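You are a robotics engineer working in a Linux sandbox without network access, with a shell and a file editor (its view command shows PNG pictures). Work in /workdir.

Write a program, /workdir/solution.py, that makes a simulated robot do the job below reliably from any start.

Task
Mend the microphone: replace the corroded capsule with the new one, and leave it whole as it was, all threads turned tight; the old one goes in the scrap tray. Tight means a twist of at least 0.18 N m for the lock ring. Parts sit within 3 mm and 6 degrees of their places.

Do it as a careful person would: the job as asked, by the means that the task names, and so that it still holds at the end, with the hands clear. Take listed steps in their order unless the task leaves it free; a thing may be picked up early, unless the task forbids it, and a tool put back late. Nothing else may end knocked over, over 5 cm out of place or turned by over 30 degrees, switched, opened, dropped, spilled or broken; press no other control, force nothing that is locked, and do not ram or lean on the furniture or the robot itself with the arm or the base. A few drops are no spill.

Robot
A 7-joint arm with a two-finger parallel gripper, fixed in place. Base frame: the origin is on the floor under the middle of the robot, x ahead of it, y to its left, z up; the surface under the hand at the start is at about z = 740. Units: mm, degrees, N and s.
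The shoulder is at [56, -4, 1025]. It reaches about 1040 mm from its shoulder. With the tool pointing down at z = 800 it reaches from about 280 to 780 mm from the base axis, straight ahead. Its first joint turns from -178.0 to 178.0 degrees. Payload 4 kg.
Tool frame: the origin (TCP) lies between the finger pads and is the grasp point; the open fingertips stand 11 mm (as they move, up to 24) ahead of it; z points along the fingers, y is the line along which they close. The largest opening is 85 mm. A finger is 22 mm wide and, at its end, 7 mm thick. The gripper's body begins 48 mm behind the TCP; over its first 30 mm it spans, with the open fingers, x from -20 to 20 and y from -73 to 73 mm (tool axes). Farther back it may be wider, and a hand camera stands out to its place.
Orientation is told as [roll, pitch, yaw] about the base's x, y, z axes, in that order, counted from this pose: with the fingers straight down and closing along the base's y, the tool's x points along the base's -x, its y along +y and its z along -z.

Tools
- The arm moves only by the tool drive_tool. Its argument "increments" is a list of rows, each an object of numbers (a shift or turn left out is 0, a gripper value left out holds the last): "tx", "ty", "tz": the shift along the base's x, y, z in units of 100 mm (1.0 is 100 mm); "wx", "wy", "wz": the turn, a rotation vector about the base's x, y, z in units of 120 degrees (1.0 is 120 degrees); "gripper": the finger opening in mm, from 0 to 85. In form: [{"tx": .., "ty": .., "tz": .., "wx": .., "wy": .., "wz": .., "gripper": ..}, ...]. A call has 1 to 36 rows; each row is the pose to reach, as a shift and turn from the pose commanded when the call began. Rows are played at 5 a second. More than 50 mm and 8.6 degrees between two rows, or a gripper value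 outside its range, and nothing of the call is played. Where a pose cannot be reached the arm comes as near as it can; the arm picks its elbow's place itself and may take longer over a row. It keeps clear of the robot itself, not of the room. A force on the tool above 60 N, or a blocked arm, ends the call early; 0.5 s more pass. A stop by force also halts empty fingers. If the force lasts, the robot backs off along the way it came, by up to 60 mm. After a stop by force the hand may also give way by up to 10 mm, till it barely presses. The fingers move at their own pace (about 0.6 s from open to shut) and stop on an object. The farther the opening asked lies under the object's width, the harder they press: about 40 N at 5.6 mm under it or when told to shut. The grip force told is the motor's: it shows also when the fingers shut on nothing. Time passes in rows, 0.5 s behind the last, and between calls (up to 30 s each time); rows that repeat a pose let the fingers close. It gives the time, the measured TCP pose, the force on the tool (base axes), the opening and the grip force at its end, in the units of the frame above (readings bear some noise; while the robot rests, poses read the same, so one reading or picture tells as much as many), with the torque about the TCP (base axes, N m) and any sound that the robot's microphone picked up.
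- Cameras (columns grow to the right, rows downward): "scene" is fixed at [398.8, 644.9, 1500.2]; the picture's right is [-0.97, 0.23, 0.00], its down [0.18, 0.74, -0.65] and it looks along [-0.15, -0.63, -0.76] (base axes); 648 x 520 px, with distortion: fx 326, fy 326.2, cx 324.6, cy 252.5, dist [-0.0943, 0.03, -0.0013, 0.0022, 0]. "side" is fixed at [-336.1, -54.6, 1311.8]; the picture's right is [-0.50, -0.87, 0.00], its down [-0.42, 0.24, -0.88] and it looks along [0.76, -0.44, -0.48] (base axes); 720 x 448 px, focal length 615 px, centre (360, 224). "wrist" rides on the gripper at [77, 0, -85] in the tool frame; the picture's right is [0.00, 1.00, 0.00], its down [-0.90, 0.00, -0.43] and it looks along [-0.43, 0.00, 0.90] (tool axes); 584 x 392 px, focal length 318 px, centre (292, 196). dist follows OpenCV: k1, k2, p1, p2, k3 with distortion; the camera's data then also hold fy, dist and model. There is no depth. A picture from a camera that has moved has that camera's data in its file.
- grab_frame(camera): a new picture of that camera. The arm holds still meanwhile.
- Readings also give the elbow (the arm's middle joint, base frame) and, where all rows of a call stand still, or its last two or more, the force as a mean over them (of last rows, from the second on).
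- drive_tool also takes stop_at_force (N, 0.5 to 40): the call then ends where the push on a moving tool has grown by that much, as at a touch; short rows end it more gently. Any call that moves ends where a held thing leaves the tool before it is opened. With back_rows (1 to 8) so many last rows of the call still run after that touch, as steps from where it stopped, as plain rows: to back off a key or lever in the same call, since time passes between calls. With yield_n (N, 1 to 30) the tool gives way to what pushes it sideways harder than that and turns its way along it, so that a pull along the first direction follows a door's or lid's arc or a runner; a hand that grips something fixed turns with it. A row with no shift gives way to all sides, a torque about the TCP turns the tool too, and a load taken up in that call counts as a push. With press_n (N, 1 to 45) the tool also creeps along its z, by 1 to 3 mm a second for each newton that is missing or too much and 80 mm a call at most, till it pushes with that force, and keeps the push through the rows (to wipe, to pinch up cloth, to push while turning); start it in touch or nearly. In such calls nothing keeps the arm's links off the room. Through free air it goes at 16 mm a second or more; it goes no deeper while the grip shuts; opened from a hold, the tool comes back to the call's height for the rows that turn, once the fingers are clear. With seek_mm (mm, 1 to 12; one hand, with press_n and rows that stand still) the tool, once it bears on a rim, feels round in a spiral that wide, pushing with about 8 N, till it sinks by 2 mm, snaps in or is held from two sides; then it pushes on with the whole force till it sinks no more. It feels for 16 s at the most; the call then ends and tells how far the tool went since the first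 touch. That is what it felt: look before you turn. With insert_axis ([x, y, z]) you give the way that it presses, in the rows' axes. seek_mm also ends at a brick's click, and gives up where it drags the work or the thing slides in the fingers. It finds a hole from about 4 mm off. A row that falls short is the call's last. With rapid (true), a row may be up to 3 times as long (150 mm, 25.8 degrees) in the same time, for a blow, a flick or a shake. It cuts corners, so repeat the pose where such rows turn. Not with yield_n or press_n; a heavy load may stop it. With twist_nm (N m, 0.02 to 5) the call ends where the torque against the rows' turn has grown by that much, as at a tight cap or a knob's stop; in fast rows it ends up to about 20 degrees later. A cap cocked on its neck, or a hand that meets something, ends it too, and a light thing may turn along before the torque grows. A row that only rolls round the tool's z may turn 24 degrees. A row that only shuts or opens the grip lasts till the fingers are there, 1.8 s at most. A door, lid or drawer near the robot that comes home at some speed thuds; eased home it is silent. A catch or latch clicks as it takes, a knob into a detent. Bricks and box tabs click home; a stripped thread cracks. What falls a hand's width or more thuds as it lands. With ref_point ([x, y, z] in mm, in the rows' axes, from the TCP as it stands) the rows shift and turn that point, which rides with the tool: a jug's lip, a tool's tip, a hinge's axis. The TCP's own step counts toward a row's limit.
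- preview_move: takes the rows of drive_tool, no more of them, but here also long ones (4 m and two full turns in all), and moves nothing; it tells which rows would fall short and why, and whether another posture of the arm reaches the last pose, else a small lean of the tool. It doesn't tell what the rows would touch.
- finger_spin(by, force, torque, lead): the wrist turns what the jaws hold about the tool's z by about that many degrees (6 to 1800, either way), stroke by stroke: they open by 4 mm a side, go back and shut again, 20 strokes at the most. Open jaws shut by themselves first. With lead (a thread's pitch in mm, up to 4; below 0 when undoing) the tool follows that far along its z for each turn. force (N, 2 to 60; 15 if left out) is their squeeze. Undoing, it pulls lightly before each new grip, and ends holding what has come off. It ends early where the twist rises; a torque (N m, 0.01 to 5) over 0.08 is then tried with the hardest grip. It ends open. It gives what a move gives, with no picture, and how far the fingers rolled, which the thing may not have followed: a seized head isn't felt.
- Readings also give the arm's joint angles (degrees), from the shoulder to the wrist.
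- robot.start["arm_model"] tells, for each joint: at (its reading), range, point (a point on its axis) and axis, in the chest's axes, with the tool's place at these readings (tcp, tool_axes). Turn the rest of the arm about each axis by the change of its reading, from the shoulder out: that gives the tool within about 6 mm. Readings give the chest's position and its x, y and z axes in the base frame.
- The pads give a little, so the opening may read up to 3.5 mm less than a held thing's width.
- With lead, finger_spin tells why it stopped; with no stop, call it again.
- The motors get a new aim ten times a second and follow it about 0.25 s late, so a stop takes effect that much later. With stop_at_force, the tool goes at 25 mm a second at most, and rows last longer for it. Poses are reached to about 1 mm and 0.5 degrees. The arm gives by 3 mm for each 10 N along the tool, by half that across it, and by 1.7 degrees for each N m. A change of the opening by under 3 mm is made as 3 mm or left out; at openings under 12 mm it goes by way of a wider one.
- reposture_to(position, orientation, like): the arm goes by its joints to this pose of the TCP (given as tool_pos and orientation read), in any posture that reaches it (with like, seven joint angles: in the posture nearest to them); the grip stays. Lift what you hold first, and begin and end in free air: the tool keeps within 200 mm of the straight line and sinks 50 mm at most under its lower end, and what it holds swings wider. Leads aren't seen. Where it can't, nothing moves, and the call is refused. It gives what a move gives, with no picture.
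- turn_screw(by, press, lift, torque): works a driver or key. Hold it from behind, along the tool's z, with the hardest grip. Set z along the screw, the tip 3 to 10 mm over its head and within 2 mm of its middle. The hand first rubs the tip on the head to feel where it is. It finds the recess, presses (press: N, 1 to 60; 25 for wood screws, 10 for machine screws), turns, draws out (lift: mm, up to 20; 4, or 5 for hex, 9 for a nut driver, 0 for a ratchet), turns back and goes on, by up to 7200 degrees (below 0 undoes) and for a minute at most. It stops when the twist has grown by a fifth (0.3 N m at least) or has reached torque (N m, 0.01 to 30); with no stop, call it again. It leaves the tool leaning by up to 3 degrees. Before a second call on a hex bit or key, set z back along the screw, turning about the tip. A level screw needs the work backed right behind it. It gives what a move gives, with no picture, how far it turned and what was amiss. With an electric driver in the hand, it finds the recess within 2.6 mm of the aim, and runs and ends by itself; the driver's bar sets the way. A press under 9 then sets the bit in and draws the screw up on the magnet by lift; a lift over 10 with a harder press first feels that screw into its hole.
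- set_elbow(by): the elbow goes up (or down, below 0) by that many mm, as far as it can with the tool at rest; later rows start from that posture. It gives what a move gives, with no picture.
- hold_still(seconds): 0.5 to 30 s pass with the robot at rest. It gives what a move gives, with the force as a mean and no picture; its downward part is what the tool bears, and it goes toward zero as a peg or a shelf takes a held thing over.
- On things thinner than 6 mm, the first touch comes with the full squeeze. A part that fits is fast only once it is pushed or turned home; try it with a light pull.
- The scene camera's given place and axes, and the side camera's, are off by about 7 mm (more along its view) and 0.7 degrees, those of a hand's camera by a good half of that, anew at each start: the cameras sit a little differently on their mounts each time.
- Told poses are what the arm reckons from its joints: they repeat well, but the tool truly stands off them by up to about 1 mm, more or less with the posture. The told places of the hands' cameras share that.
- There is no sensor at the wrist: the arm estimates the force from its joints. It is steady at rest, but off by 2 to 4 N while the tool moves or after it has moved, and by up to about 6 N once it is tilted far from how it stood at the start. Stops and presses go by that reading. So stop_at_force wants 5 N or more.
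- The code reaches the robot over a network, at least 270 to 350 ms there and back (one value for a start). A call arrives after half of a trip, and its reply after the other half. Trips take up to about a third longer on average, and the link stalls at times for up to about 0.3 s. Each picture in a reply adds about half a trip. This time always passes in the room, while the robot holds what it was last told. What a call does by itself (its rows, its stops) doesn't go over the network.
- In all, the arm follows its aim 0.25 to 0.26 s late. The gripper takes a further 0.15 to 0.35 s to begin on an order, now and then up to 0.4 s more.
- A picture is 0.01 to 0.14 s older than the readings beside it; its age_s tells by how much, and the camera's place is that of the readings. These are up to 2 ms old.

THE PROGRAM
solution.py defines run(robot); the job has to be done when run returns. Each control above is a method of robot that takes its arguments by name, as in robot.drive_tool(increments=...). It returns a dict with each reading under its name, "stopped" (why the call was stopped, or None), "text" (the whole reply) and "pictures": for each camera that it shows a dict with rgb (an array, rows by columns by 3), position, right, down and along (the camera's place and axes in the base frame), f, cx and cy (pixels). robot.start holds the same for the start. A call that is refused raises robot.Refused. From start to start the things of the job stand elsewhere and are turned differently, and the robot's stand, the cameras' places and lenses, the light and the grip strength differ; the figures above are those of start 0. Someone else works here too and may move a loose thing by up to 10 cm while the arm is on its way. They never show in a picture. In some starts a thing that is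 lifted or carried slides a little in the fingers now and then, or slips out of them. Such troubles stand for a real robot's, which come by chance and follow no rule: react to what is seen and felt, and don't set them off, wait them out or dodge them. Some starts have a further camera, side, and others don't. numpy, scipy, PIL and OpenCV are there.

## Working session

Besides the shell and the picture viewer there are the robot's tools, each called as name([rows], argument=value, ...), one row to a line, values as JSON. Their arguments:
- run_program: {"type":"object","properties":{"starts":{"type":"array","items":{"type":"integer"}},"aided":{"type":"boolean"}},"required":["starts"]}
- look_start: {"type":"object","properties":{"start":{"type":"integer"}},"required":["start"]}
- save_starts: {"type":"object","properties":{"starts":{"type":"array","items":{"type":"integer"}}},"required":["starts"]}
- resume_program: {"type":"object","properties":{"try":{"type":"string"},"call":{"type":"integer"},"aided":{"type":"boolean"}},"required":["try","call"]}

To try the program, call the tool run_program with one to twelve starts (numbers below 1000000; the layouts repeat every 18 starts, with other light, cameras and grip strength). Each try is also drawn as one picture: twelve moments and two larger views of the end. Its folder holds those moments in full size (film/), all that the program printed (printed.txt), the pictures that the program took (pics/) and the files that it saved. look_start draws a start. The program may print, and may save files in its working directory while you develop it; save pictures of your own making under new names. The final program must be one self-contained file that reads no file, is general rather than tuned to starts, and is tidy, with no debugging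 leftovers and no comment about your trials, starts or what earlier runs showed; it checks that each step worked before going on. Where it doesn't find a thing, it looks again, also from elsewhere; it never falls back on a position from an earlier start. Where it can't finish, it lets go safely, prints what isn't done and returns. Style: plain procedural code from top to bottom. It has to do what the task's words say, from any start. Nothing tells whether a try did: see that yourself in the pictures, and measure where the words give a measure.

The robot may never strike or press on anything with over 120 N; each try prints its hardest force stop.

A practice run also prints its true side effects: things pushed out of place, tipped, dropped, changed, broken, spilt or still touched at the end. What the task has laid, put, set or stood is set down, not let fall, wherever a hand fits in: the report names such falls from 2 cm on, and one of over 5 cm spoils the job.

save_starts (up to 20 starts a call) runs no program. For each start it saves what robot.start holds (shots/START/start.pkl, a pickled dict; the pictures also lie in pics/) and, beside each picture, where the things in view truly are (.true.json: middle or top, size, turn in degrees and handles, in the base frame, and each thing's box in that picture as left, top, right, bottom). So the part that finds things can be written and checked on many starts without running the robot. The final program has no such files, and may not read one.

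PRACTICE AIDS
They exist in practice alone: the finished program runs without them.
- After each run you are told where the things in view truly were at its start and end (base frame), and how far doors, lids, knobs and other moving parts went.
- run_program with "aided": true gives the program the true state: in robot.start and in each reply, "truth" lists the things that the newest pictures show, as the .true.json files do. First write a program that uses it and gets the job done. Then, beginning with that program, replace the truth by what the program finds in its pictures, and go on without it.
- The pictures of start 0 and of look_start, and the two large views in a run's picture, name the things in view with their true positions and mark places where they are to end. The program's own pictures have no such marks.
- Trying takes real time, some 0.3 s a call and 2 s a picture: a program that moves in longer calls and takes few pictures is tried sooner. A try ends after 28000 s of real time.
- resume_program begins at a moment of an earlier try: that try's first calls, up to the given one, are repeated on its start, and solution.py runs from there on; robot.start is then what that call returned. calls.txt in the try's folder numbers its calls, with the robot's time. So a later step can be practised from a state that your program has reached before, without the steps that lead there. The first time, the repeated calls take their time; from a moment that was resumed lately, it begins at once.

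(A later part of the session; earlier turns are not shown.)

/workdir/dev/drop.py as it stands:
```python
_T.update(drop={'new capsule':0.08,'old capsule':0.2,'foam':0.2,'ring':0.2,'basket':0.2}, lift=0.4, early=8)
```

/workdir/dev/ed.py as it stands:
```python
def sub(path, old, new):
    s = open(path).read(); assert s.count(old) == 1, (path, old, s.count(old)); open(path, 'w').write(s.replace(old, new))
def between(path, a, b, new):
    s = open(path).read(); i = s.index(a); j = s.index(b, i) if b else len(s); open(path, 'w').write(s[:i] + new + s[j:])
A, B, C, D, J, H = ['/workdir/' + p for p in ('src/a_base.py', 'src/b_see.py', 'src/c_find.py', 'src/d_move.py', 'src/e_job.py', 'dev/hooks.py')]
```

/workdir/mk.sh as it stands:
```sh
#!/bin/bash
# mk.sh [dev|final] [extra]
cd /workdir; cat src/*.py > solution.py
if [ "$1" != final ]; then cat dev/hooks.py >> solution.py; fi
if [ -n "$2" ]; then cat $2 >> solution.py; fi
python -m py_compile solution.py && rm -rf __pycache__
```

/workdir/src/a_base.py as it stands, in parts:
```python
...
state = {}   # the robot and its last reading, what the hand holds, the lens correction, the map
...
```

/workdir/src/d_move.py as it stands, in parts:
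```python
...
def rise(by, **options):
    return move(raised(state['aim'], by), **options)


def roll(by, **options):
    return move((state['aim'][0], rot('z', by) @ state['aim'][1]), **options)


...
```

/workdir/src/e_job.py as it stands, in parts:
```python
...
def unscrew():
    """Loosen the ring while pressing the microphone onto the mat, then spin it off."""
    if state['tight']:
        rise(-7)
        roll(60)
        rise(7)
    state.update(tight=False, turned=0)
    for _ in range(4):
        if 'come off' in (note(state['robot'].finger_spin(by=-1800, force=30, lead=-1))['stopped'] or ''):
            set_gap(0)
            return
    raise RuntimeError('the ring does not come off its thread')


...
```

resume_program(try="031_start66", call=124, aided=true)

```text
start 66: the program ran to its end; ended at 371 s after 5 calls; force stops 0; side effects: mc ring is still touched; picture: runs/037_start66/film.png
truly, at the start (base frame, mm): studio microphone middle [125.0, -526.0, 783.0], turned 177.0 degrees; foam windshield middle [125.0, -526.0, 862.0], turned 177.0 degrees; capsule middle [78.0, -668.0, 750.0], turned -119.0 degrees; lock ring middle [125.0, -526.0, 820.0], turned 177.0 degrees; scrap tray top [275.0, -635.0, 744.0], turned 0.0 degrees; master tape middle [-190.0, -415.0, 748.0], turned -177.0 degrees; safety tape middle [-190.0, -507.0, 748.0], turned 176.0 degrees; mailer left inner wall middle [-312.0, -474.0, 741.0], turned to 0.0 degrees (shut 90.0, open 0.0); mailer left wall top middle [-349.0, -474.0, 741.0], turned to 0.0 degrees (shut 90.0, open 0.0); mailer left front ear middle [-401.0, -386.0, 741.0], turned to -0.0 degrees (shut 90.0, open 0.0); mailer left outer wall middle [-387.0, -474.0, 741.0],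 turned to -0.0 degrees (shut 90.0, open 0.0); drive middle [-190.0, -597.0, 748.0], turned -178.0 degrees; label middle [-175.0, -686.0, 815.0], turned 180.0 degrees; mailer left back ear middle [-401.0, -561.0, 741.0], turned to 0.0 degrees (shut 90.0, open 0.0); capsule holder middle [-30.0, -625.0, 749.0], turned -180.0 degrees; mailer front wall middle [-510.0, -385.0, 741.0], turned to 0.0 degrees (shut 90.0, open 0.0)
truly, at the end (base frame, mm): studio microphone middle [125.0, -526.0, 783.0], turned 177.0 degrees; mesh basket middle [125.0, -526.0, 850.0], turned 177.0 degrees; foam windshield middle [124.0, -659.0, 768.0], turned 176.0 degrees; capsule middle [-31.0, -625.0, 773.0], turned -101.0 degrees; lock ring middle [125.0, -526.0, 838.0], turned 35.0 degrees; scrap tray top [275.0, -635.0, 744.0], turned 0.0 degrees; capsule holder middle [-30.0, -625.0, 749.0], turned 180.0 degrees; scrap tray middle [275.0, -635.0, 751.0], turned 180.0 degrees; fuse cap middle [360.0, -525.0, 753.0], turned 180.0 degrees; pointer knob middle [360.0, -590.0, 748.0], turned -180.0 degrees; terminal nut middle [360.0, -460.0, 748.0], turned 180.0 degrees; screening can middle [360.0, -660.0, 769.0], turned -180.0 degrees; terminal nut middle [360.0, -400.0, 748.0], turned 180.0 degrees; leaflet middle [133.0, -845.0, 873.0], turned 178.0 degrees; pointer knob middle [430.0, -525.0, 748.0], turned -180.0 degrees; pointer knob middle [430.0, -590.0, 748.0], turned -180.0 degrees
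truly, parts that move: mailer left inner wall turns from 90 (shut) to 0 (open) degrees: 0 at the start, 0 to 0 on the way, 0 at the end; mailer left wall top turns from 90 (shut) to 0 (open) degrees: 0 at the start, 0 to 0 on the way, 0 at the end; mailer left front ear turns from 90 (shut) to 0 (open) degrees: -0 at the start, -0 to -0 on the way, -0 at the end; mailer left outer wall turns from 90 (shut) to 0 (open) degrees: -0 at the start, -0 to -0 on the way, -0 at the end; mailer left back ear turns from 90 (shut) to 0 (open) degrees: 0 at the start, 0 to 0 on the way, 0 at the end; mailer front wall turns from 90 (shut) to 0 (open) degrees: 0 at the start, 0 to 0 on the way, 0 at the end
start 836.7 3.3 -0.03 [(783.0, 177.0), (823.0, -165.0)] 
screwed 836.6 3.2 0.19 [(783.0, 177.0), (823.0, 135.0)] 
spun -260.0 842.0 0.9 -0.05 [(783.0, 177.0), (828.0, 35.0)] it has come off its thread and is still 
up 852.2 -0.2 -0.07 [(783.0, 177.0), (838.0, 35.0)] 
calls 5 pics 0 sim 370.5 real 30
```

```bash
cd /workdir/dev && cat > p45.py <<'EOF'
from ed import *
sub(J, '''    """Loosen the ring while pressing the microphone onto the mat, then spin it off."""
    if state['tight']:
        rise(-7)
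        roll(60)
        rise(7)
''', '''    """Loosen the ring while pressing the microphone onto the mat, then spin it off.

    A ring that only rests on its thread is first turned in a little, or it would drag the microphone round.
    """
    if state['tight']:
        rise(-7)
        roll(60)
        rise(7)
    elif not state['turned']:
        roll(-60)
''')
EOF
python p45.py; cd ..
./mk.sh dev dev/drop.py; awk 'length > 120 {print FILENAME": "FNR": "length}' src/*.py
```

```text
(no output)
```

run_program(starts=[13,19,65,67,68,69], aided=true)

```text
start 13: the program ran to its end; ended at 787 s after 297 calls; force stops 0; side effects: none; picture: runs/038_start13/film.png
truly, at the start (base frame, mm): studio microphone middle [438.0, -289.0, 783.0], turned -142.0 degrees; foam windshield middle [438.0, -289.0, 862.0], turned -142.0 degrees; capsule middle [359.0, -468.0, 750.0], turned -109.0 degrees; lock ring middle [438.0, -289.0, 820.0], turned -142.0 degrees; scrap tray top [573.0, -184.0, 744.0], turned 45.0 degrees; label middle [290.0, -538.0, 815.0], turned -135.0 degrees; safety tape middle [153.0, -422.0, 748.0], turned -139.0 degrees; drive middle [217.0, -486.0, 748.0], turned -133.0 degrees; capsule holder middle [350.0, -393.0, 749.0], turned -135.0 degrees; master tape middle [88.0, -357.0, 748.0], turned -132.0 degrees; label feeder middle [319.0, -566.0, 777.0], turned -135.0 degrees; mailer left inner wall middle [43.0, -485.0, 741.0], turned to 0.0 degrees (shut 90.0, open 0.0); mailer left wall top middle [17.0, -511.0, 741.0], turned to 0.0 degrees (shut 90.0, open 0.0); mailer left outer wall middle [-10.0, -538.0, 741.0], turned to -0.0 degrees (shut 90.0, open 0.0); mailer left back ear middle [42.0, -609.0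, 741.0], turned to 0.0 degrees (shut 90.0, open 0.0); mailer left lid wing middle [100.0, -676.0, 741.0], turned to 0.0 degrees (shut 90.0, open 0.0)
truly, at the end (base frame, mm): studio microphone middle [438.0, -289.0, 783.0], turned -142.0 degrees; mesh basket middle [385.0, -356.0, 762.0], turned 56.0 degrees; foam windshield middle [417.0, -161.0, 768.0], turned -132.0 degrees; capsule middle [353.0, -403.0, 773.0], turned -80.0 degrees; lock ring middle [317.0, -242.0, 748.0], turned -124.0 degrees; corroded capsule middle [438.0, -289.0, 842.0], turned 38.0 degrees; scrap tray top [573.0, -184.0, 744.0], turned 45.0 degrees; capsule holder middle [353.0, -404.0, 749.0], turned -133.0 degrees; label middle [290.0, -538.0, 815.0], turned -135.0 degrees; leaflet middle [616.0, -447.0, 873.0], turned -135.0 degrees; label feeder middle [319.0, -566.0, 777.0], turned -135.0 degrees; drive middle [217.0, -486.0, 748.0], turned -133.0 degrees; safety tape middle [153.0, -422.0, 748.0], turned -139.0 degrees; scrap tray middle [573.0, -184.0, 751.0], turned -135.0 degrees; master tape middle [88.0, -357.0, 748.0], turned -132.0 degrees; screening can middle [651.0, -142.0, 769.0], turned -135.0 degrees
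truly, parts that move: mailer left inner wall turns from 90 (shut) to 0 (open) degrees: 0 at the start, 0 to 0 on the way, 0 at the end; mailer left wall top turns from 90 (shut) to 0 (open) degrees: 0 at the start, 0 to 0 on the way, 0 at the end; mailer left outer wall turns from 90 (shut) to 0 (open) degrees: -0 at the start, -0 to -0 on the way, -0 at the end; mailer left back ear turns from 90 (shut) to 0 (open) degrees: 0 at the start, 0 to 0 on the way, 0 at the end; mailer left lid wing turns from 90 (shut) to 0 (open) degrees: 0 at the start, 0 to 0 on the way, 0 at the end
the ring slipped out of the fingers
the basket slipped out of the fingers
stopping: the basket could not be handled
not done: scrapping the old capsule, seating the new capsule, seating the basket, seating the ring, seating the foam
calls 295 pics 67 sim 787.0 real 699

start 19: the program ran to its end; ended at 1100 s after 399 calls; force stops 0; side effects: none; picture: runs/038_start19/film.png
truly, at the start (base frame, mm): studio microphone middle [385.0, -309.0, 783.0], turned -139.0 degrees; foam windshield middle [385.0, -309.0, 862.0], turned -139.0 degrees; capsule middle [275.0, -491.0, 750.0], turned -58.0 degrees; lock ring middle [385.0, -309.0, 820.0], turned -139.0 degrees; scrap tray top [573.0, -255.0, 744.0], turned 45.0 degrees; scrap tray middle [573.0, -255.0, 751.0], turned -135.0 degrees; screening can middle [651.0, -212.0, 769.0], turned -135.0 degrees; fuse cap middle [555.0, -117.0, 753.0], turned -135.0 degrees; pointer knob middle [601.0, -163.0, 748.0], turned -135.0 degrees; terminal nut middle [509.0, -71.0, 748.0], turned -135.0 degrees; leaflet middle [622.0, -493.0, 873.0], turned -133.0 degrees; screening can middle [700.0, -163.0, 769.0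], turned -135.0 degrees; pointer knob middle [651.0, -113.0, 748.0], turned -135.0 degrees; terminal nut middle [467.0, -28.0, 748.0], turned -135.0 degrees; pointer knob middle [605.0, -67.0, 748.0], turned -135.0 degrees; lamp lens middle [559.0, -21.0, 749.0], turned -135.0 degrees
truly, at the end (base frame, mm): studio microphone middle [386.0, -309.0, 783.0], turned -139.0 degrees; foam windshield middle [387.0, -310.0, 862.0], turned -143.0 degrees; capsule middle [386.0, -310.0, 841.0], turned -139.0 degrees; lock ring middle [386.0, -309.0, 820.0], turned 27.0 degrees; corroded capsule middle [576.0, -253.0, 754.0], turned 136.0 degrees; scrap tray top [573.0, -255.0, 744.0], turned 45.0 degrees; capsule holder middle [350.0, -463.0, 749.0], turned -135.0 degrees; scrap tray middle [573.0, -255.0, 751.0], turned -135.0 degrees; leaflet middle [622.0, -493.0, 873.0], turned -133.0 degrees; fuse cap middle [555.0, -117.0, 753.0], turned -135.0 degrees; screening can middle [651.0, -212.0, 769.0], turned -135.0 degrees; pointer knob middle [601.0, -163.0, 748.0], turned -135.0 degrees; label middle [290.0, -608.0, 815.0], turned -135.0 degrees; terminal nut middle [509.0, -71.0, 748.0], turned -135.0 degrees; terminal nut middle [467.0, -28.0, 748.0], turned -135.0 degrees; safety tape middle [153.0, -493.0, 748.0], turned -139.0 degrees
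truly, parts that move: mailer left inner wall turns from 90 (shut) to 0 (open) degrees: 0 at the start, 0 to 0 on the way, 0 at the end; mailer left wall top turns from 90 (shut) to 0 (open) degrees: 0 at the start, 0 to 0 on the way, 0 at the end; mailer left back ear turns from 90 (shut) to 0 (open) degrees: 0 at the start, 0 to 0 on the way, 0 at the end; mailer left outer wall turns from 90 (shut) to 0 (open) degrees: -0 at the start, -0 to -0 on the way, -0 at the end; mailer left lid wing turns from 90 (shut) to 0 (open) degrees: 0 at the start, 0 to 0 on the way, 0 at the end
the new capsule slipped out of the fingers
the new capsule slipped out of the fingers
the foam slipped out of the fingers
the basket slipped out of the fingers
the old capsule slipped out of the fingers
the microphone is mended
calls 395 pics 90 sim 1100.3 real 1009

start 65: the program ran to its end; ended at 830 s after 285 calls; force stops 0; side effects: none; picture: runs/038_start65/film.png
truly, at the start (base frame, mm): studio microphone middle [476.0, -290.0, 783.0], turned -133.0 degrees; foam windshield middle [476.0, -290.0, 862.0], turned -133.0 degrees; capsule middle [314.0, -395.0, 750.0], turned -143.0 degrees; lock ring middle [476.0, -290.0, 820.0], turned -133.0 degrees; scrap tray top [643.0, -184.0, 744.0], turned 45.0 degrees; terminal nut middle [580.0, 0.0, 748.0], turned -135.0 degrees; fuse cap middle [626.0, -46.0, 753.0], turned -135.0 degrees; terminal nut middle [537.0, 42.0, 748.0], turned -135.0 degrees; lamp lens middle [629.0, 49.0, 749.0], turned -135.0 degrees; pointer knob middle [672.0, -92.0, 748.0], turned -135.0 degrees; pointer knob middle [675.0, 3.0, 748.0], turned -135.0 degrees; scrap tray middle [643.0, -184.0, 751.0], turned -135.0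 degrees; screening can middle [721.0, -142.0, 769.0], turned -135.0 degrees; pointer knob middle [721.0, -43.0, 748.0], turned -135.0 degrees; screening can middle [771.0, -92.0, 769.0], turned -135.0 degrees
truly, at the end (base frame, mm): studio microphone middle [473.0, -288.0, 783.0], turned -135.0 degrees; foam windshield middle [474.0, -287.0, 862.0], turned -133.0 degrees; capsule middle [473.0, -288.0, 841.0], turned 45.0 degrees; lock ring middle [473.0, -288.0, 820.0], turned -134.0 degrees; corroded capsule middle [630.0, -195.0, 754.0], turned -45.0 degrees; scrap tray top [644.0, -184.0, 744.0], turned 45.0 degrees; capsule holder middle [311.0, -327.0, 749.0], turned -140.0 degrees; leaflet middle [718.0, -394.0, 873.0], turned -137.0 degrees; scrap tray middle [644.0, -184.0, 751.0], turned -135.0 degrees; label middle [361.0, -538.0, 815.0], turned -135.0 degrees; screening can middle [721.0, -142.0, 769.0], turned -135.0 degrees; label feeder middle [389.0, -566.0, 777.0], turned -135.0 degrees; drive middle [288.0, -486.0, 748.0], turned -133.0 degrees; pointer knob middle [672.0, -92.0, 748.0], turned -135.0 degrees; fuse cap middle [626.0, -46.0, 753.0], turned -135.0 degrees; safety tape middle [224.0, -422.0, 748.0], turned -139.0 degrees
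truly, parts that move: mailer left inner wall turns from 90 (shut) to 0 (open) degrees: 0 at the start, 0 to 0 on the way, 0 at the end; mailer left wall top turns from 90 (shut) to 0 (open) degrees: 0 at the start, 0 to 0 on the way, 0 at the end; mailer left outer wall turns from 90 (shut) to 0 (open) degrees: -0 at the start, -0 to -0 on the way, -0 at the end; mailer left back ear turns from 90 (shut) to 0 (open) degrees: 0 at the start, 0 to 0 on the way, 0 at the end; mailer left front ear turns from 90 (shut) to 0 (open) degrees: -0 at the start, -0 to -0 on the way, -0 at the end; mailer left lid wing turns from 90 (shut) to 0 (open) degrees: 0 at the start, 0 to 0 on the way, 0 at the end
the ring slipped out of the fingers
the basket slipped out of the fingers
the microphone is mended
calls 283 pics 57 sim 830.2 real 843

start 67: the program ran to its end; ended at 1014 s after 350 calls; force stops 0; side effects: none; picture: runs/038_start67/film.png
truly, at the start (base frame, mm): studio microphone middle [438.0, -289.0, 783.0], turned -142.0 degrees; foam windshield middle [438.0, -289.0, 862.0], turned -142.0 degrees; capsule middle [359.0, -468.0, 750.0], turned -109.0 degrees; lock ring middle [438.0, -289.0, 820.0], turned -142.0 degrees; scrap tray top [573.0, -184.0, 744.0], turned 45.0 degrees; label middle [290.0, -538.0, 815.0], turned -135.0 degrees; safety tape middle [153.0, -422.0, 748.0], turned -139.0 degrees; drive middle [217.0, -486.0, 748.0], turned -133.0 degrees; master tape middle [88.0, -357.0, 748.0], turned -132.0 degrees; label feeder middle [319.0, -566.0, 777.0], turned -135.0 degrees; capsule holder middle [350.0, -393.0, 749.0], turned -135.0 degrees; mailer left inner wall middle [43.0, -485.0, 741.0], turned to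 0.0 degrees (shut 90.0, open 0.0); mailer left wall top middle [17.0, -511.0, 741.0], turned to 0.0 degrees (shut 90.0, open 0.0); mailer left outer wall middle [-10.0, -538.0, 741.0], turned to -0.0 degrees (shut 90.0, open 0.0); mailer left back ear middle [42.0, -609.0, 741.0], turned to 0.0 degrees (shut 90.0, open 0.0); mailer left lid wing middle [100.0, -676.0, 741.0], turned to 0.0 degrees (shut 90.0, open 0.0)
truly, at the end (base frame, mm): studio microphone middle [436.0, -287.0, 783.0], turned -144.0 degrees; foam windshield middle [436.0, -287.0, 862.0], turned -136.0 degrees; capsule middle [436.0, -287.0, 841.0], turned 36.0 degrees; lock ring middle [436.0, -287.0, 820.0], turned -120.0 degrees; corroded capsule middle [559.0, -196.0, 754.0], turned -45.0 degrees; scrap tray top [573.0, -184.0, 744.0], turned 45.0 degrees; capsule holder middle [350.0, -393.0, 749.0], turned -135.0 degrees; leaflet middle [616.0, -447.0, 873.0], turned -135.0 degrees; scrap tray middle [573.0, -184.0, 751.0], turned -135.0 degrees; screening can middle [651.0, -142.0, 769.0], turned -135.0 degrees; label middle [290.0, -538.0, 815.0], turned -135.0 degrees; pointer knob middle [601.0, -92.0, 748.0], turned -135.0 degrees; fuse cap middle [555.0, -46.0, 753.0], turned -135.0 degrees; label feeder middle [319.0, -566.0, 777.0], turned -135.0 degrees; terminal nut middle [509.0, 0.0, 748.0], turned -135.0 degrees; drive middle [217.0, -486.0, 748.0], turned -133.0 degrees
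truly, parts that move: mailer left inner wall turns from 90 (shut) to 0 (open) degrees: 0 at the start, 0 to 0 on the way, 0 at the end; mailer left wall top turns from 90 (shut) to 0 (open) degrees: 0 at the start, 0 to 0 on the way, 0 at the end; mailer left outer wall turns from 90 (shut) to 0 (open) degrees: -0 at the start, -0 to -0 on the way, -0 at the end; mailer left back ear turns from 90 (shut) to 0 (open) degrees: 0 at the start, 0 to 0 on the way, 0 at the end; mailer left lid wing turns from 90 (shut) to 0 (open) degrees: 0 at the start, 0 to 0 on the way, 0 at the end
the new capsule slipped out of the fingers
the foam slipped out of the fingers
the ring slipped out of the fingers
the microphone is mended
calls 347 pics 74 sim 1014.0 real 956

start 68: the program ran to its end; ended at 800 s after 274 calls; force stops 0; side effects: none; picture: runs/038_start68/film.png
truly, at the start (base frame, mm): studio microphone middle [175.0, -571.0, 783.0], turned -163.0 degrees; foam windshield middle [175.0, -571.0, 862.0], turned -163.0 degrees; capsule middle [183.0, -447.0, 750.0], turned 112.0 degrees; lock ring middle [175.0, -571.0, 820.0], turned -163.0 degrees; scrap tray top [325.0, -585.0, 744.0], turned 0.0 degrees; terminal nut middle [410.0, -350.0, 748.0], turned 180.0 degrees; terminal nut middle [410.0, -410.0, 748.0], turned 180.0 degrees; lamp lens middle [480.0, -410.0, 749.0], turned 180.0 degrees; fuse cap middle [410.0, -475.0, 753.0], turned 180.0 degrees; pointer knob middle [480.0, -475.0, 748.0], turned -180.0 degrees; pointer knob middle [410.0, -540.0, 748.0], turned -180.0 degrees; pointer knob middle [480.0, -540.0, 748.0], turned -180.0 degrees; screening can middle [410.0, -610.0, 769.0], turned -180.0 degrees; screening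 can middle [480.0, -610.0, 769.0], turned -180.0 degrees; scrap tray middle [325.0, -585.0, 751.0], turned 180.0 degrees; amplifier chassis middle [695.0, -540.0, 793.0], turned 180.0 degrees
truly, at the end (base frame, mm): studio microphone middle [175.0, -571.0, 783.0], turned -163.0 degrees; foam windshield middle [174.0, -572.0, 862.0], turned -161.0 degrees; capsule middle [175.0, -571.0, 841.0], turned -163.0 degrees; lock ring middle [175.0, -571.0, 820.0], turned -146.0 degrees; corroded capsule middle [344.0, -585.0, 754.0], turned 91.0 degrees; scrap tray top [326.0, -586.0, 744.0], turned 0.0 degrees; leaflet middle [191.0, -783.0, 873.0], turned -178.0 degrees; capsule holder middle [20.0, -575.0, 749.0], turned -180.0 degrees; scrap tray middle [326.0, -586.0, 751.0], turned -180.0 degrees; screening can middle [410.0, -610.0, 769.0], turned -180.0 degrees; pointer knob middle [410.0, -540.0, 748.0], turned -180.0 degrees; fuse cap middle [410.0, -475.0, 753.0], turned 180.0 degrees; label middle [-125.0, -636.0, 815.0], turned 180.0 degrees; terminal nut middle [410.0, -410.0, 748.0], turned 180.0 degrees; screening can middle [480.0, -610.0, 769.0], turned -180.0 degrees; label feeder middle [-125.0, -676.0, 777.0], turned 180.0 degrees
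truly, parts that move: mailer left inner wall turns from 90 (shut) to 0 (open) degrees: 0 at the start, 0 to 0 on the way, 0 at the end; mailer left wall top turns from 90 (shut) to 0 (open) degrees: 0 at the start, 0 to 0 on the way, 0 at the end; mailer left back ear turns from 90 (shut) to 0 (open) degrees: 0 at the start, 0 to 0 on the way, 0 at the end; mailer left lid wing turns from 90 (shut) to 0 (open) degrees: 0 at the start, 0 to 0 on the way, 0 at the end
the ring slipped out of the fingers
the old capsule slipped out of the fingers
the microphone is mended
calls 272 pics 59 sim 800.1 real 819

start 69: the program ran to its end; ended at 874 s after 299 calls; force stops 0; side effects: none; picture: runs/038_start69/film.png
truly, at the start (base frame, mm): studio microphone middle [214.0, -605.0, 783.0], turned -170.0 degrees; foam windshield middle [214.0, -605.0, 862.0], turned -170.0 degrees; capsule middle [191.0, -444.0, 750.0], turned 71.0 degrees; lock ring middle [214.0, -605.0, 820.0], turned -170.0 degrees; scrap tray top [375.0, -585.0, 744.0], turned 0.0 degrees; capsule holder middle [70.0, -575.0, 749.0], turned -180.0 degrees; label middle [-75.0, -636.0, 815.0], turned 180.0 degrees; safety tape middle [-90.0, -457.0, 748.0], turned 176.0 degrees; master tape middle [-90.0, -365.0, 748.0], turned -177.0 degrees; drive middle [-90.0, -547.0, 748.0], turned -178.0 degrees; label feeder middle [-75.0, -676.0, 777.0], turned 180.0 degrees; leaflet middle [220.0, -791.0, 873.0], turned 180.0 degrees; scrap tray middle [375.0, -585.0, 751.0], turned 180.0 degrees; mailer left inner wall middle [-212.0, -424.0, 741.0], turned to 0.0 degrees (shut 90.0, open 0.0)
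truly, at the end (base frame, mm): studio microphone middle [213.0, -605.0, 783.0], turned -170.0 degrees; foam windshield middle [213.0, -605.0, 862.0], turned -178.0 degrees; capsule middle [213.0, -605.0, 841.0], turned 10.0 degrees; lock ring middle [213.0, -605.0, 820.0], turned 175.0 degrees; corroded capsule middle [395.0, -587.0, 754.0], turned -89.0 degrees; scrap tray top [376.0, -585.0, 744.0], turned 0.0 degrees; leaflet middle [220.0, -791.0, 873.0], turned 180.0 degrees; capsule holder middle [70.0, -575.0, 749.0], turned -180.0 degrees; scrap tray middle [376.0, -585.0, 751.0], turned -180.0 degrees; screening can middle [460.0, -610.0, 769.0], turned -180.0 degrees; label middle [-75.0, -636.0, 815.0], turned 180.0 degrees; pointer knob middle [460.0, -540.0, 748.0], turned -180.0 degrees; label feeder middle [-75.0, -676.0, 777.0], turned 180.0 degrees; fuse cap middle [460.0, -475.0, 753.0], turned 180.0 degrees; screening can middle [530.0, -610.0, 769.0], turned -180.0 degrees; drive middle [-90.0, -547.0, 748.0], turned -178.0 degrees
truly, parts that move: mailer left inner wall turns from 90 (shut) to 0 (open) degrees: 0 at the start, 0 to 0 on the way, 0 at the end; mailer left wall top turns from 90 (shut) to 0 (open) degrees: 0 at the start, 0 to 0 on the way, 0 at the end; mailer left outer wall turns from 90 (shut) to 0 (open) degrees: -0 at the start, -0 to -0 on the way, -0 at the end; mailer left back ear turns from 90 (shut) to 0 (open) degrees: 0 at the start, 0 to 0 on the way, 0 at the end
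the new capsule slipped out of the fingers
the foam slipped out of the fingers
the microphone is mended
calls 297 pics 66 sim 873.6 real 883
```

```bash
cd /workdir && wc -l src/*.py && cat mk.sh
```

```text
  243 src/a_base.py
  149 src/b_see.py
  202 src/c_find.py
  177 src/d_move.py
  649 src/e_job.py
 1420 total
#!/bin/bash
# mk.sh [dev|final] [extra]
cd /workdir; cat src/*.py > solution.py
if [ "$1" != final ]; then cat dev/hooks.py >> solution.py; fi
if [ -n "$2" ]; then cat $2 >> solution.py; fi
python -m py_compile solution.py && rm -rf __pycache__
```

```bash
cd /workdir && cat src/a_base.py src/b_see.py
```

```text
"""Mend the microphone: swap its corroded capsule for the new one and close it up again.

The new capsule is stood in its holder first. Then foam, lock ring and basket come off and are parked on
the mat, the old capsule is laid in the scrap tray, the new one is pressed in, and the parts go back on.

Everything is found with the wrist camera, by fitting outlines of simple solids to the edges in
its pictures. A pose is a pair (position, rotation matrix); lengths are mm, angles degrees.
"""
import cv2
import numpy as np
from scipy import ndimage
from scipy.optimize import least_squares
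from scipy.spatial.transform import Rotation

TABLE = 740.0
CRUISE = 945.0          # tool height at which held parts pass over the microphone
LOOKOUT = 1100.0        # tool height from which the whole bench is looked over
CELL, CELLS = 2.5, 400  # the map of the bench
THREAD = 600            # a ring that is tight after a smaller turn has jammed on its thread
UP = np.array([0.0, 0.0, 1.0])

state = {}   # the robot and its last reading, what the hand holds, the lens correction, the map
places = {}  # the things that stand on the bench, each with its last seen pose or None
fitted = []  # the parts that are on the microphone, the outermost last
fallen = set()  # the parts that were dropped or missed, and may rest in any way


class Slipped(Exception):
    """The held thing has left the fingers."""


# ---------------------------------------------------------------- geometry

def rot(axis, degrees):
    return Rotation.from_euler(axis, degrees, degrees=True).as_matrix()


def turn_by(vector):
    return Rotation.from_rotvec(vector, degrees=True).as_matrix()


def turn_of(matrix):
    return Rotation.from_matrix(matrix).as_rotvec(degrees=True)


def wrap(degrees):
    return (degrees + 180) % 360 - 180


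def heading(vector):
    return np.degrees(np.arctan2(vector[1], vector[0]))


def toward(azimuth):
    return rot('z', azimuth)[:, 0]


def at_height(point, z):
    return np.array([point[0], point[1], z])


def upright(point, yaw=0.0):
    return np.array(point, float), rot('z', yaw)


def placed(points, pose):
    return points @ pose[1].T + pose[0]


def compose(outer, inner):
    return placed(inner[0], outer), outer[1] @ inner[1]


def inverse(pose):
    return -pose[0] @ pose[1], pose[1].T


def raised(pose, by):
    return pose[0] + by * UP, pose[1]


def nudged(pose, step):
    """Shift a pose, turn it about the outer axes, and turn it about its own."""
    return pose[0] + step[:3], turn_by(step[3:6]) @ pose[1] @ turn_by(step[6:9])


def distance(pose, other):
    return np.linalg.norm(pose[0] - other[0])


def hand(azimuth, lean=0.0):
    """Fingers down and camera toward the azimuth; a lean swings the fingers to the camera's side."""
    return rot('z', azimuth) @ np.diag([1.0, -1.0, -1.0]) @ rot('y', lean)


# ---------------------------------------------------------------- shapes

def lathe(*circles):
    angles = np.linspace(0, 2 * np.pi, 48, endpoint=False)
    return np.vstack([np.c_[r * np.cos(angles), r * np.sin(angles), np.full(48, z)] for r, z in circles])


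def box(xs, ys, zs):
    return np.array([(x, y, z) for x in xs for y in ys for z in zs], float)


def lifted(model, by):
    return [(points + by * UP, tone) for points, tone in model]


# A model is a list of convex parts, each with the colour change expected across its outline.
# ANY accepts every change; a part with None only hides others. Flat parts are marks on an end.
ANY, DARK = (0, 0, 0), (-0.4, -0.4, -0.4)
RED, YELLOW, BLUE, WOOD, BLACK = (1, -0.5, -0.5), (0.5, 0.5, -1), (-1, 0, 0.7), (1, 0, -0.7), (0.3, 0, -1)
MAT_HALVES = (188, 205)
MAT = [(box((-1, 1), (-1, 1), (0,)) * (*MAT_HALVES, 0), BLUE)]
STAND = [(lathe((64.8, 0), (64.8, 10.3)), BLACK), (lathe((25, 10), (25, 80)), None)]
FOAM = [(lathe((28.6, -26), (28.6, 15.6), (17.5, 31)), RED), (lathe((21, -26)), ANY)]
RING = [(lathe((28.3, -8), (28.3, 8)), DARK), (lathe((21.3, 8)), ANY), (lathe((25, -8)), ANY),
        (lathe((21.3, -0.1)), ANY)]
BASKET = [(lathe((24.3, -30), (24.3, -28.5)), ANY), (lathe((20.5, -28), (20.5, 23.5), (17.8, 30)), ANY),
          (lathe((19.5, -30)), DARK)]
CAPSULE = [(lathe((16.1, -5.9), (16.1, 5.9))[:, [0, 2, 1]], ANY), (lathe((11.7, -24), (11.7, -17.5)), DARK)]
SOCKET = [(lathe((1.9, 85)) + [x, 0, 0], DARK) for x in (-5, 5)]
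HOLDER = [(box((-30, 30), (-30, 30), (0, 18)), None), (box((-30, 30), (-30, 30), (18,)), WOOD),
          (lathe((8, 18)), DARK)]
TRAY = [(box((-55, 55), (-45, 45), (0, 22)), None), (box((-55, 55), (-45, 45), (22,)), YELLOW)]

# For each thing: its model, its colours, and the outer and inner radius and the height of their patch.
THINGS = {
    'microphone': (STAND, [(60, 56, 53)], 62, 0, 10),
    'foam': (FOAM, [(185, 78, 60)], 27, 0, 40),
    'ring': (RING, [(58, 55, 55)], 33, 24, 9),
    'basket': (BASKET, [(160, 152, 140)], 21, 0, 40),
    'holder': (HOLDER, [(180, 132, 88)], 30, 0, 18),
    'tray': (TRAY, [(205, 162, 59)], 48, 0, 12),
    'new capsule': (CAPSULE, [(130, 92, 22), (250, 235, 150)], 15, 0, 13),
    'old capsule': (CAPSULE, [(85, 90, 68), (90, 60, 35)], 15, 0, 13),
}

# For each part: the height of its middle on the microphone, how far above that it is clear of what it
# fits over, how far above its middle it is gripped, its width there and across, and the opening asked.
SEAT = {'old capsule': 110, 'new capsule': 110, 'basket': 110, 'ring': 80, 'foam': 120}
ENTRY = {'old capsule': 10, 'new capsule': 10, 'basket': 47, 'ring': 68, 'foam': 46}
GRIP = {'old capsule': 10, 'new capsule': 10, 'basket': 16, 'ring': 16, 'foam': 6}
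WIDTH = {'old capsule': 12, 'new capsule': 12, 'basket': 41, 'ring': 57, 'foam': 57}
ACROSS = {'old capsule': 33, 'new capsule': 33, 'basket': 41, 'ring': 57, 'foam': 57}
SQUEEZE = {'old capsule': 0, 'new capsule': 0, 'basket': 34, 'ring': 0, 'foam': 48}

# The tilt of a part's axis and the height of its middle when it stands, lies, or stands on its head.
# A capsule stands in the holder only.
RESTS = {
    'old capsule': ((0, 42), (100, 9)),
    'new capsule': ((0, 42), (100, 9)),
    'basket': ((0, 30), (94, 22.2), (180, 30)),
    'ring': ((0, 8), (90, 28.3), (180, 8)),
    'foam': ((0, 26), (90, 28.6), (180, 31)),
}
STANDS, LIES, ON_ITS_HEAD = range(3)

# Ways to take a lying capsule from above: across its disc, across its foot, or lengthwise. For each the
# turn of the hand, its shift from the disc's middle, with x toward the pins, and the width that it meets.
STEEP_GRIPS = [(turn, along * toward(turn), 33) for turn, along in
               ((0, 0), (0, -6), (0, 6), (15, 0), (-15, 0), (15, -6), (-15, -6), (30, -6), (-30, -6))]
STEEP_GRIPS += [(0, (26, 0, 0), 24), (90, (8.6, 0, 0), 50)]

# How far a fit may go: three shifts, three turns about outer axes, three about the thing's own.
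SLIDING = (8, 8, 0, 0, 0, 0, 0, 0, 0)
TURNING = (6, 6, 0, 0, 0, 10, 0, 0, 0)
LYING = (4, 4, 0, 0, 0, 10, 2, 0, 0)
ASKEW = (5, 5, 6, 10, 10, 6, 0, 0, 0)
IN_THE_FINGERS = (2, 0.5, 2, 0, 3, 0, 0, 3, 0)
ON_THE_SEAT = (1, 1, 4, 2, 2, 0, 0, 0, 0)


def solids_of(name):
    return [points for points, _ in model_of(name)]


def shown_when_fitted(name):
    return {'basket': BASKET[1:2], 'foam': FOAM[:1], 'ring': RING[:2]}.get(name, CAPSULE)


def model_of(name):
    """A thing's model, with what it carries just now."""
    if name != 'microphone':
        return THINGS[name][0]
    if not fitted:
        return STAND + SOCKET
    top = 'basket' if fitted[-1] == 'ring' else fitted[-1]
    collar = [(lathe((29, 72), (29, 88)), None)] if 'ring' in fitted else []
    return STAND + collar + lifted(shown_when_fitted(top), SEAT[top])


def rest_of(pose):
    return STANDS if pose[1][2, 2] > 0.7 else LIES if pose[1][2, 2] > -0.7 else ON_ITS_HEAD


def resting(name, rest, spot, yaw):
    tilt, height = RESTS[name][rest]
    return at_height(spot, TABLE + height), rot('xz', (tilt, yaw))


def settled(name, pose):
    """Whether a part stands level on one of its ends, with nothing under it."""
    rest, tilt = rest_of(pose), np.degrees(np.arccos(min(abs(pose[1][2, 2]), 1)))
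    too_high = pose[0][2] - TABLE - RESTS[name][rest][1]
    return rest != LIES and tilt < (9 if 'capsule' in name else 3) and abs(too_high) < 4


def on_its_rim(pose):
    """Whether a capsule rests on the rim of its disc, like a wheel."""
    return abs(pose[1][2, 0]) > 0.7


def slack_of(name, pose):
    if rest_of(pose) == LIES or 'capsule' in name:
        return LYING
    keyed = name in ('holder', 'tray') or name == 'microphone' and 'basket' not in fitted
    return TURNING if keyed else SLIDING


def fingertip(gap):
    """How far the fingertips stand ahead of the grasp point."""
    return np.interp(gap, [12, 33, 42, 58, 72, 85], [23.8, 23, 22, 19.1, 15.7, 11])


def finger_parts(gap):
    tip, half = fingertip(gap), gap / 2
    finger = np.vstack([box((-11, 11), (half, half + 7), (tip,)), box((-12, 12), (half, half + 13), (tip - 40,))])
    link = np.vstack([box((-14, 14), (half + 3, half + 20), (tip - 38,)),
                      box((-20, 20), (12, 58 + gap / 5.3), (-48, -62))])
    return [finger, link, finger * [1, -1, 1], link * [1, -1, 1]]


def hand_points(gap):
    """Points all over the fingers, the knuckles, the camera and the wrist, in the tool's frame."""
    parts = finger_parts(gap) + [box((-20, 20), (-70, 70), (-60, -95)), box((60, 102), (-18, 18), (-76, -115)),
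                                 box((30, 87), (-48, 48), (-136, -175))]
    shares = np.linspace(0, 1, 8)[:, None, None, None]
    points = [(part[:, None] + shares * (part - part[:, None])).reshape(-1, 3) for part in parts]
    points += [lathe((48, z))[::3] for z in range(-78, -370, -18)]
    return np.unique(np.vstack(points).round(), axis=0)


# ---------------------------------------------------------------- pictures

def project(view, points, lens=None):
    lens = state['lens'] if lens is None else lens
    local = ((points - view['position']) @ view['axes'] - lens[:3]) @ turn_by(lens[3:])
    return local[..., :2] / np.maximum(local[..., 2:], 1.0) * view['f'] + view['centre']


def sample(image, pixels):
    pixels = np.clip(pixels, -10, 5000).astype(np.float32)
    return cv2.remap(image, pixels[..., 0], pixels[..., 1], cv2.INTER_LINEAR, borderMode=cv2.BORDER_REPLICATE)


def disc(radius):
    return cv2.getStructuringElement(cv2.MORPH_ELLIPSE, (2 * radius + 1, 2 * radius + 1))


def silhouette(view, parts, pose, margin):
    mask = np.zeros(view['image'].shape[:2], np.uint8)
    for points in parts:
        pixels = np.clip(project(view, placed(points, pose)), -5000, 5000)
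        cv2.fillConvexPoly(mask, cv2.convexHull(pixels.round().astype(np.int32)), 1)
    return cv2.dilate(mask, disc(margin))


def make_view(picture, tool, gap):
    """A picture with its camera's data, and masks of what the fingers and a held thing hide in it."""
    view = {'image': cv2.GaussianBlur(picture['rgb'].astype(np.float32), (0, 0), 0.7), 'tool': tool,
            'position': np.array(picture['position']), 'f': picture['f'],
            'axes': np.c_[picture['right'], picture['down'], picture['along']],
            'centre': np.array([picture['cx'], picture['cy']]) - 0.5}
    hidden = silhouette(view, finger_parts(gap), tool, 4)
    hidden[:4] = hidden[-4:] = hidden[:, :4] = hidden[:, -4:] = 1
    view['fingers'] = hidden.astype(np.float32)
    if state['held']:
        hidden |= silhouette(view, solids_of(state['held']), compose(tool, state['hold']), 10)
    view['hidden'] = hidden.astype(np.float32)
    return view


def look():
    picture = state['robot'].grab_frame(camera='wrist')['pictures']['wrist']
    return make_view(picture, tool_pose(), state['reading']['finger_gap'])


def outline(view, model, pose):
    """Visible points on the model's outline: in its own frame, as pixels, their normals, their tones."""
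    hulls = []
    for k, (points, tone) in enumerate(model):
        world = placed(points, pose)
        sight, flat = view['position'] - world.mean(0), not np.ptp(points[:, 2])
        if flat and np.copysign(1, points[0, 2]) * sight @ pose[1][:, 2] < 0.12 * np.linalg.norm(sight):
            continue
        pixels = project(view, world)
        order = cv2.convexHull(pixels.astype(np.float32), returnPoints=False)[:, 0]
        depth = -k if flat else np.linalg.norm(sight)
        sides = np.roll(pixels[order], -1, 0) - pixels[order]
        lengths = np.linalg.norm(sides, axis=1) + 1e-9
        normals = sides[:, ::-1] * [1, -1] / lengths[:, None]
        hulls.append((depth, points[order], pixels[order], normals, lengths, tone))
    found = [np.zeros((0, 10))]
    for depth, points, _, normals, lengths, tone in hulls:
        if tone is None:
            continue
        ends = np.cumsum(lengths)
        way = np.linspace(0, ends[-1], int(np.clip(ends[-1] / 4, 16, 160)), endpoint=False) + 0.5
        k = np.minimum(np.searchsorted(ends, way), len(ends) - 1)
        spots = points[k] + (1 - (ends[k] - way) / lengths[k])[:, None] * (np.roll(points, -1, 0) - points)[k]
        pixels = project(view, placed(spots, pose))
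        visible = sample(view['hidden'], pixels[None])[0] == 0
        for other_depth, _, corners, facing, _, _ in hulls:
            if other_depth < depth:
                visible &= (pixels @ facing.T - (corners * facing).sum(1)).max(1) > 2
        found.append(np.c_[spots, pixels, normals[k], np.tile(tone, (len(k), 1))][visible])
    return np.split(np.vstack(found), [3, 5, 7], axis=1)


def edge_strength(change, tones):
    return np.where(tones.any(-1), (change * tones).sum(-1), 0.6 * np.linalg.norm(change, axis=-1))


def edges(view, pixels, normals, tones, reach):
    """For each outline point the offset to the best edge within reach, and a weight from 0 to 1."""
    steps = np.arange(-reach - 1.5, reach + 1.6, 0.5)
    line = pixels[:, None] + steps[:, None] * normals[:, None]
    sideways = normals[:, None, ::-1] * [1, -1]
    colours = sum(sample(view['image'], line + k * sideways) for k in (-1.3, 0, 1.3)) / 3
    strength = edge_strength(colours[:, :-4] - colours[:, 4:], tones[:, None])
    steps = steps[2:-2]
    peaks = (strength[:, 1:-1] >= strength[:, :-2]) & (strength[:, 1:-1] >= strength[:, 2:])
    k = np.argmax(peaks * strength[:, 1:-1] * np.exp(-0.7 * (steps[1:-1] / reach) ** 2), 1) + 1
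    before, best, after = (strength[np.arange(len(k)), k + d] for d in (-1, 0, 1))
    offsets = steps[k] + 0.5 * np.clip((after - before) / np.maximum(2 * (2 * best - before - after), 1e-6), -1, 1)
    return offsets, np.clip(best / 12 - 0.2, 0, 1) * (best >= before) * (best >= after)


def match(views, model, pose, reach):
    """For each view that shows the model: its outline, and the edges found next to that."""
    matches = []
    for view in views:
        spots, pixels, normals, tones = outline(view, model, pose)
        if len(spots):
            matches.append((view, spots, pixels, normals) + edges(view, pixels, normals, tones, reach))
    return matches


def agreement(views, model, pose, tolerance=1.5):
    """The share of the model's outline that lies on edges."""
    matches = match(views, model, pose, 2 * tolerance)
    scores = [weights * np.exp(-(offsets / tolerance) ** 2) for *_, offsets, weights in matches]
    return sum(s.sum() for s in scores) / (sum(len(s) for s in scores) + 5)


def best_shift(views, model, pose, reach):
    """Slide a pose over the bench to where its outline meets the most edges; give a score and that pose."""
    steps = np.arange(-reach, reach + 1, 2.5)
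    shifts = box(steps, steps, (0,))
    total, count = np.zeros(len(shifts)), 5
    for view in views:
        spots, _, normals, tones = outline(view, model, pose)
        if len(spots):
            pixels = project(view, placed(spots, pose) + shifts[:, None])
            change = sample(view['image'], pixels - 1.7 * normals) - sample(view['image'], pixels + 1.7 * normals)
            total += np.clip(edge_strength(change, tones) / 25, 0, 1).sum(1)
            count += len(spots)
    return total.max() / count, (pose[0] + shifts[total.argmax()], pose[1])


def fit(views, model, pose, slack, reaches=(6, 4, 2.5, 2.5), lens_slack=(0,) * 6):
    """Move the pose, and the lens if it has slack, until the outline lies on the edges."""
    scale, lens = np.r_[slack, lens_slack], state['lens']
    free = (np.eye(15) * scale)[scale > 0]
    x = np.zeros(len(free))

    def misses(x):
        step = x @ free
        trial = nudged(pose, step)
        return np.concatenate([x] + [
            weights * (((project(view, placed(spots, trial), lens + step[9:]) - pixels) * normals).sum(1) - offsets)
            for view, spots, pixels, normals, offsets, weights in matches])

    for reach in reaches:
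        matches = match(views, model, nudged(pose, x @ free), reach)
        x = least_squares(misses, x, loss='cauchy', f_scale=reach / 4, max_nfev=12).x
        state['lens'] = lens + (x @ free)[9:]
    pose = nudged(pose, x @ free)
    return pose, agreement(views, model, pose)
```

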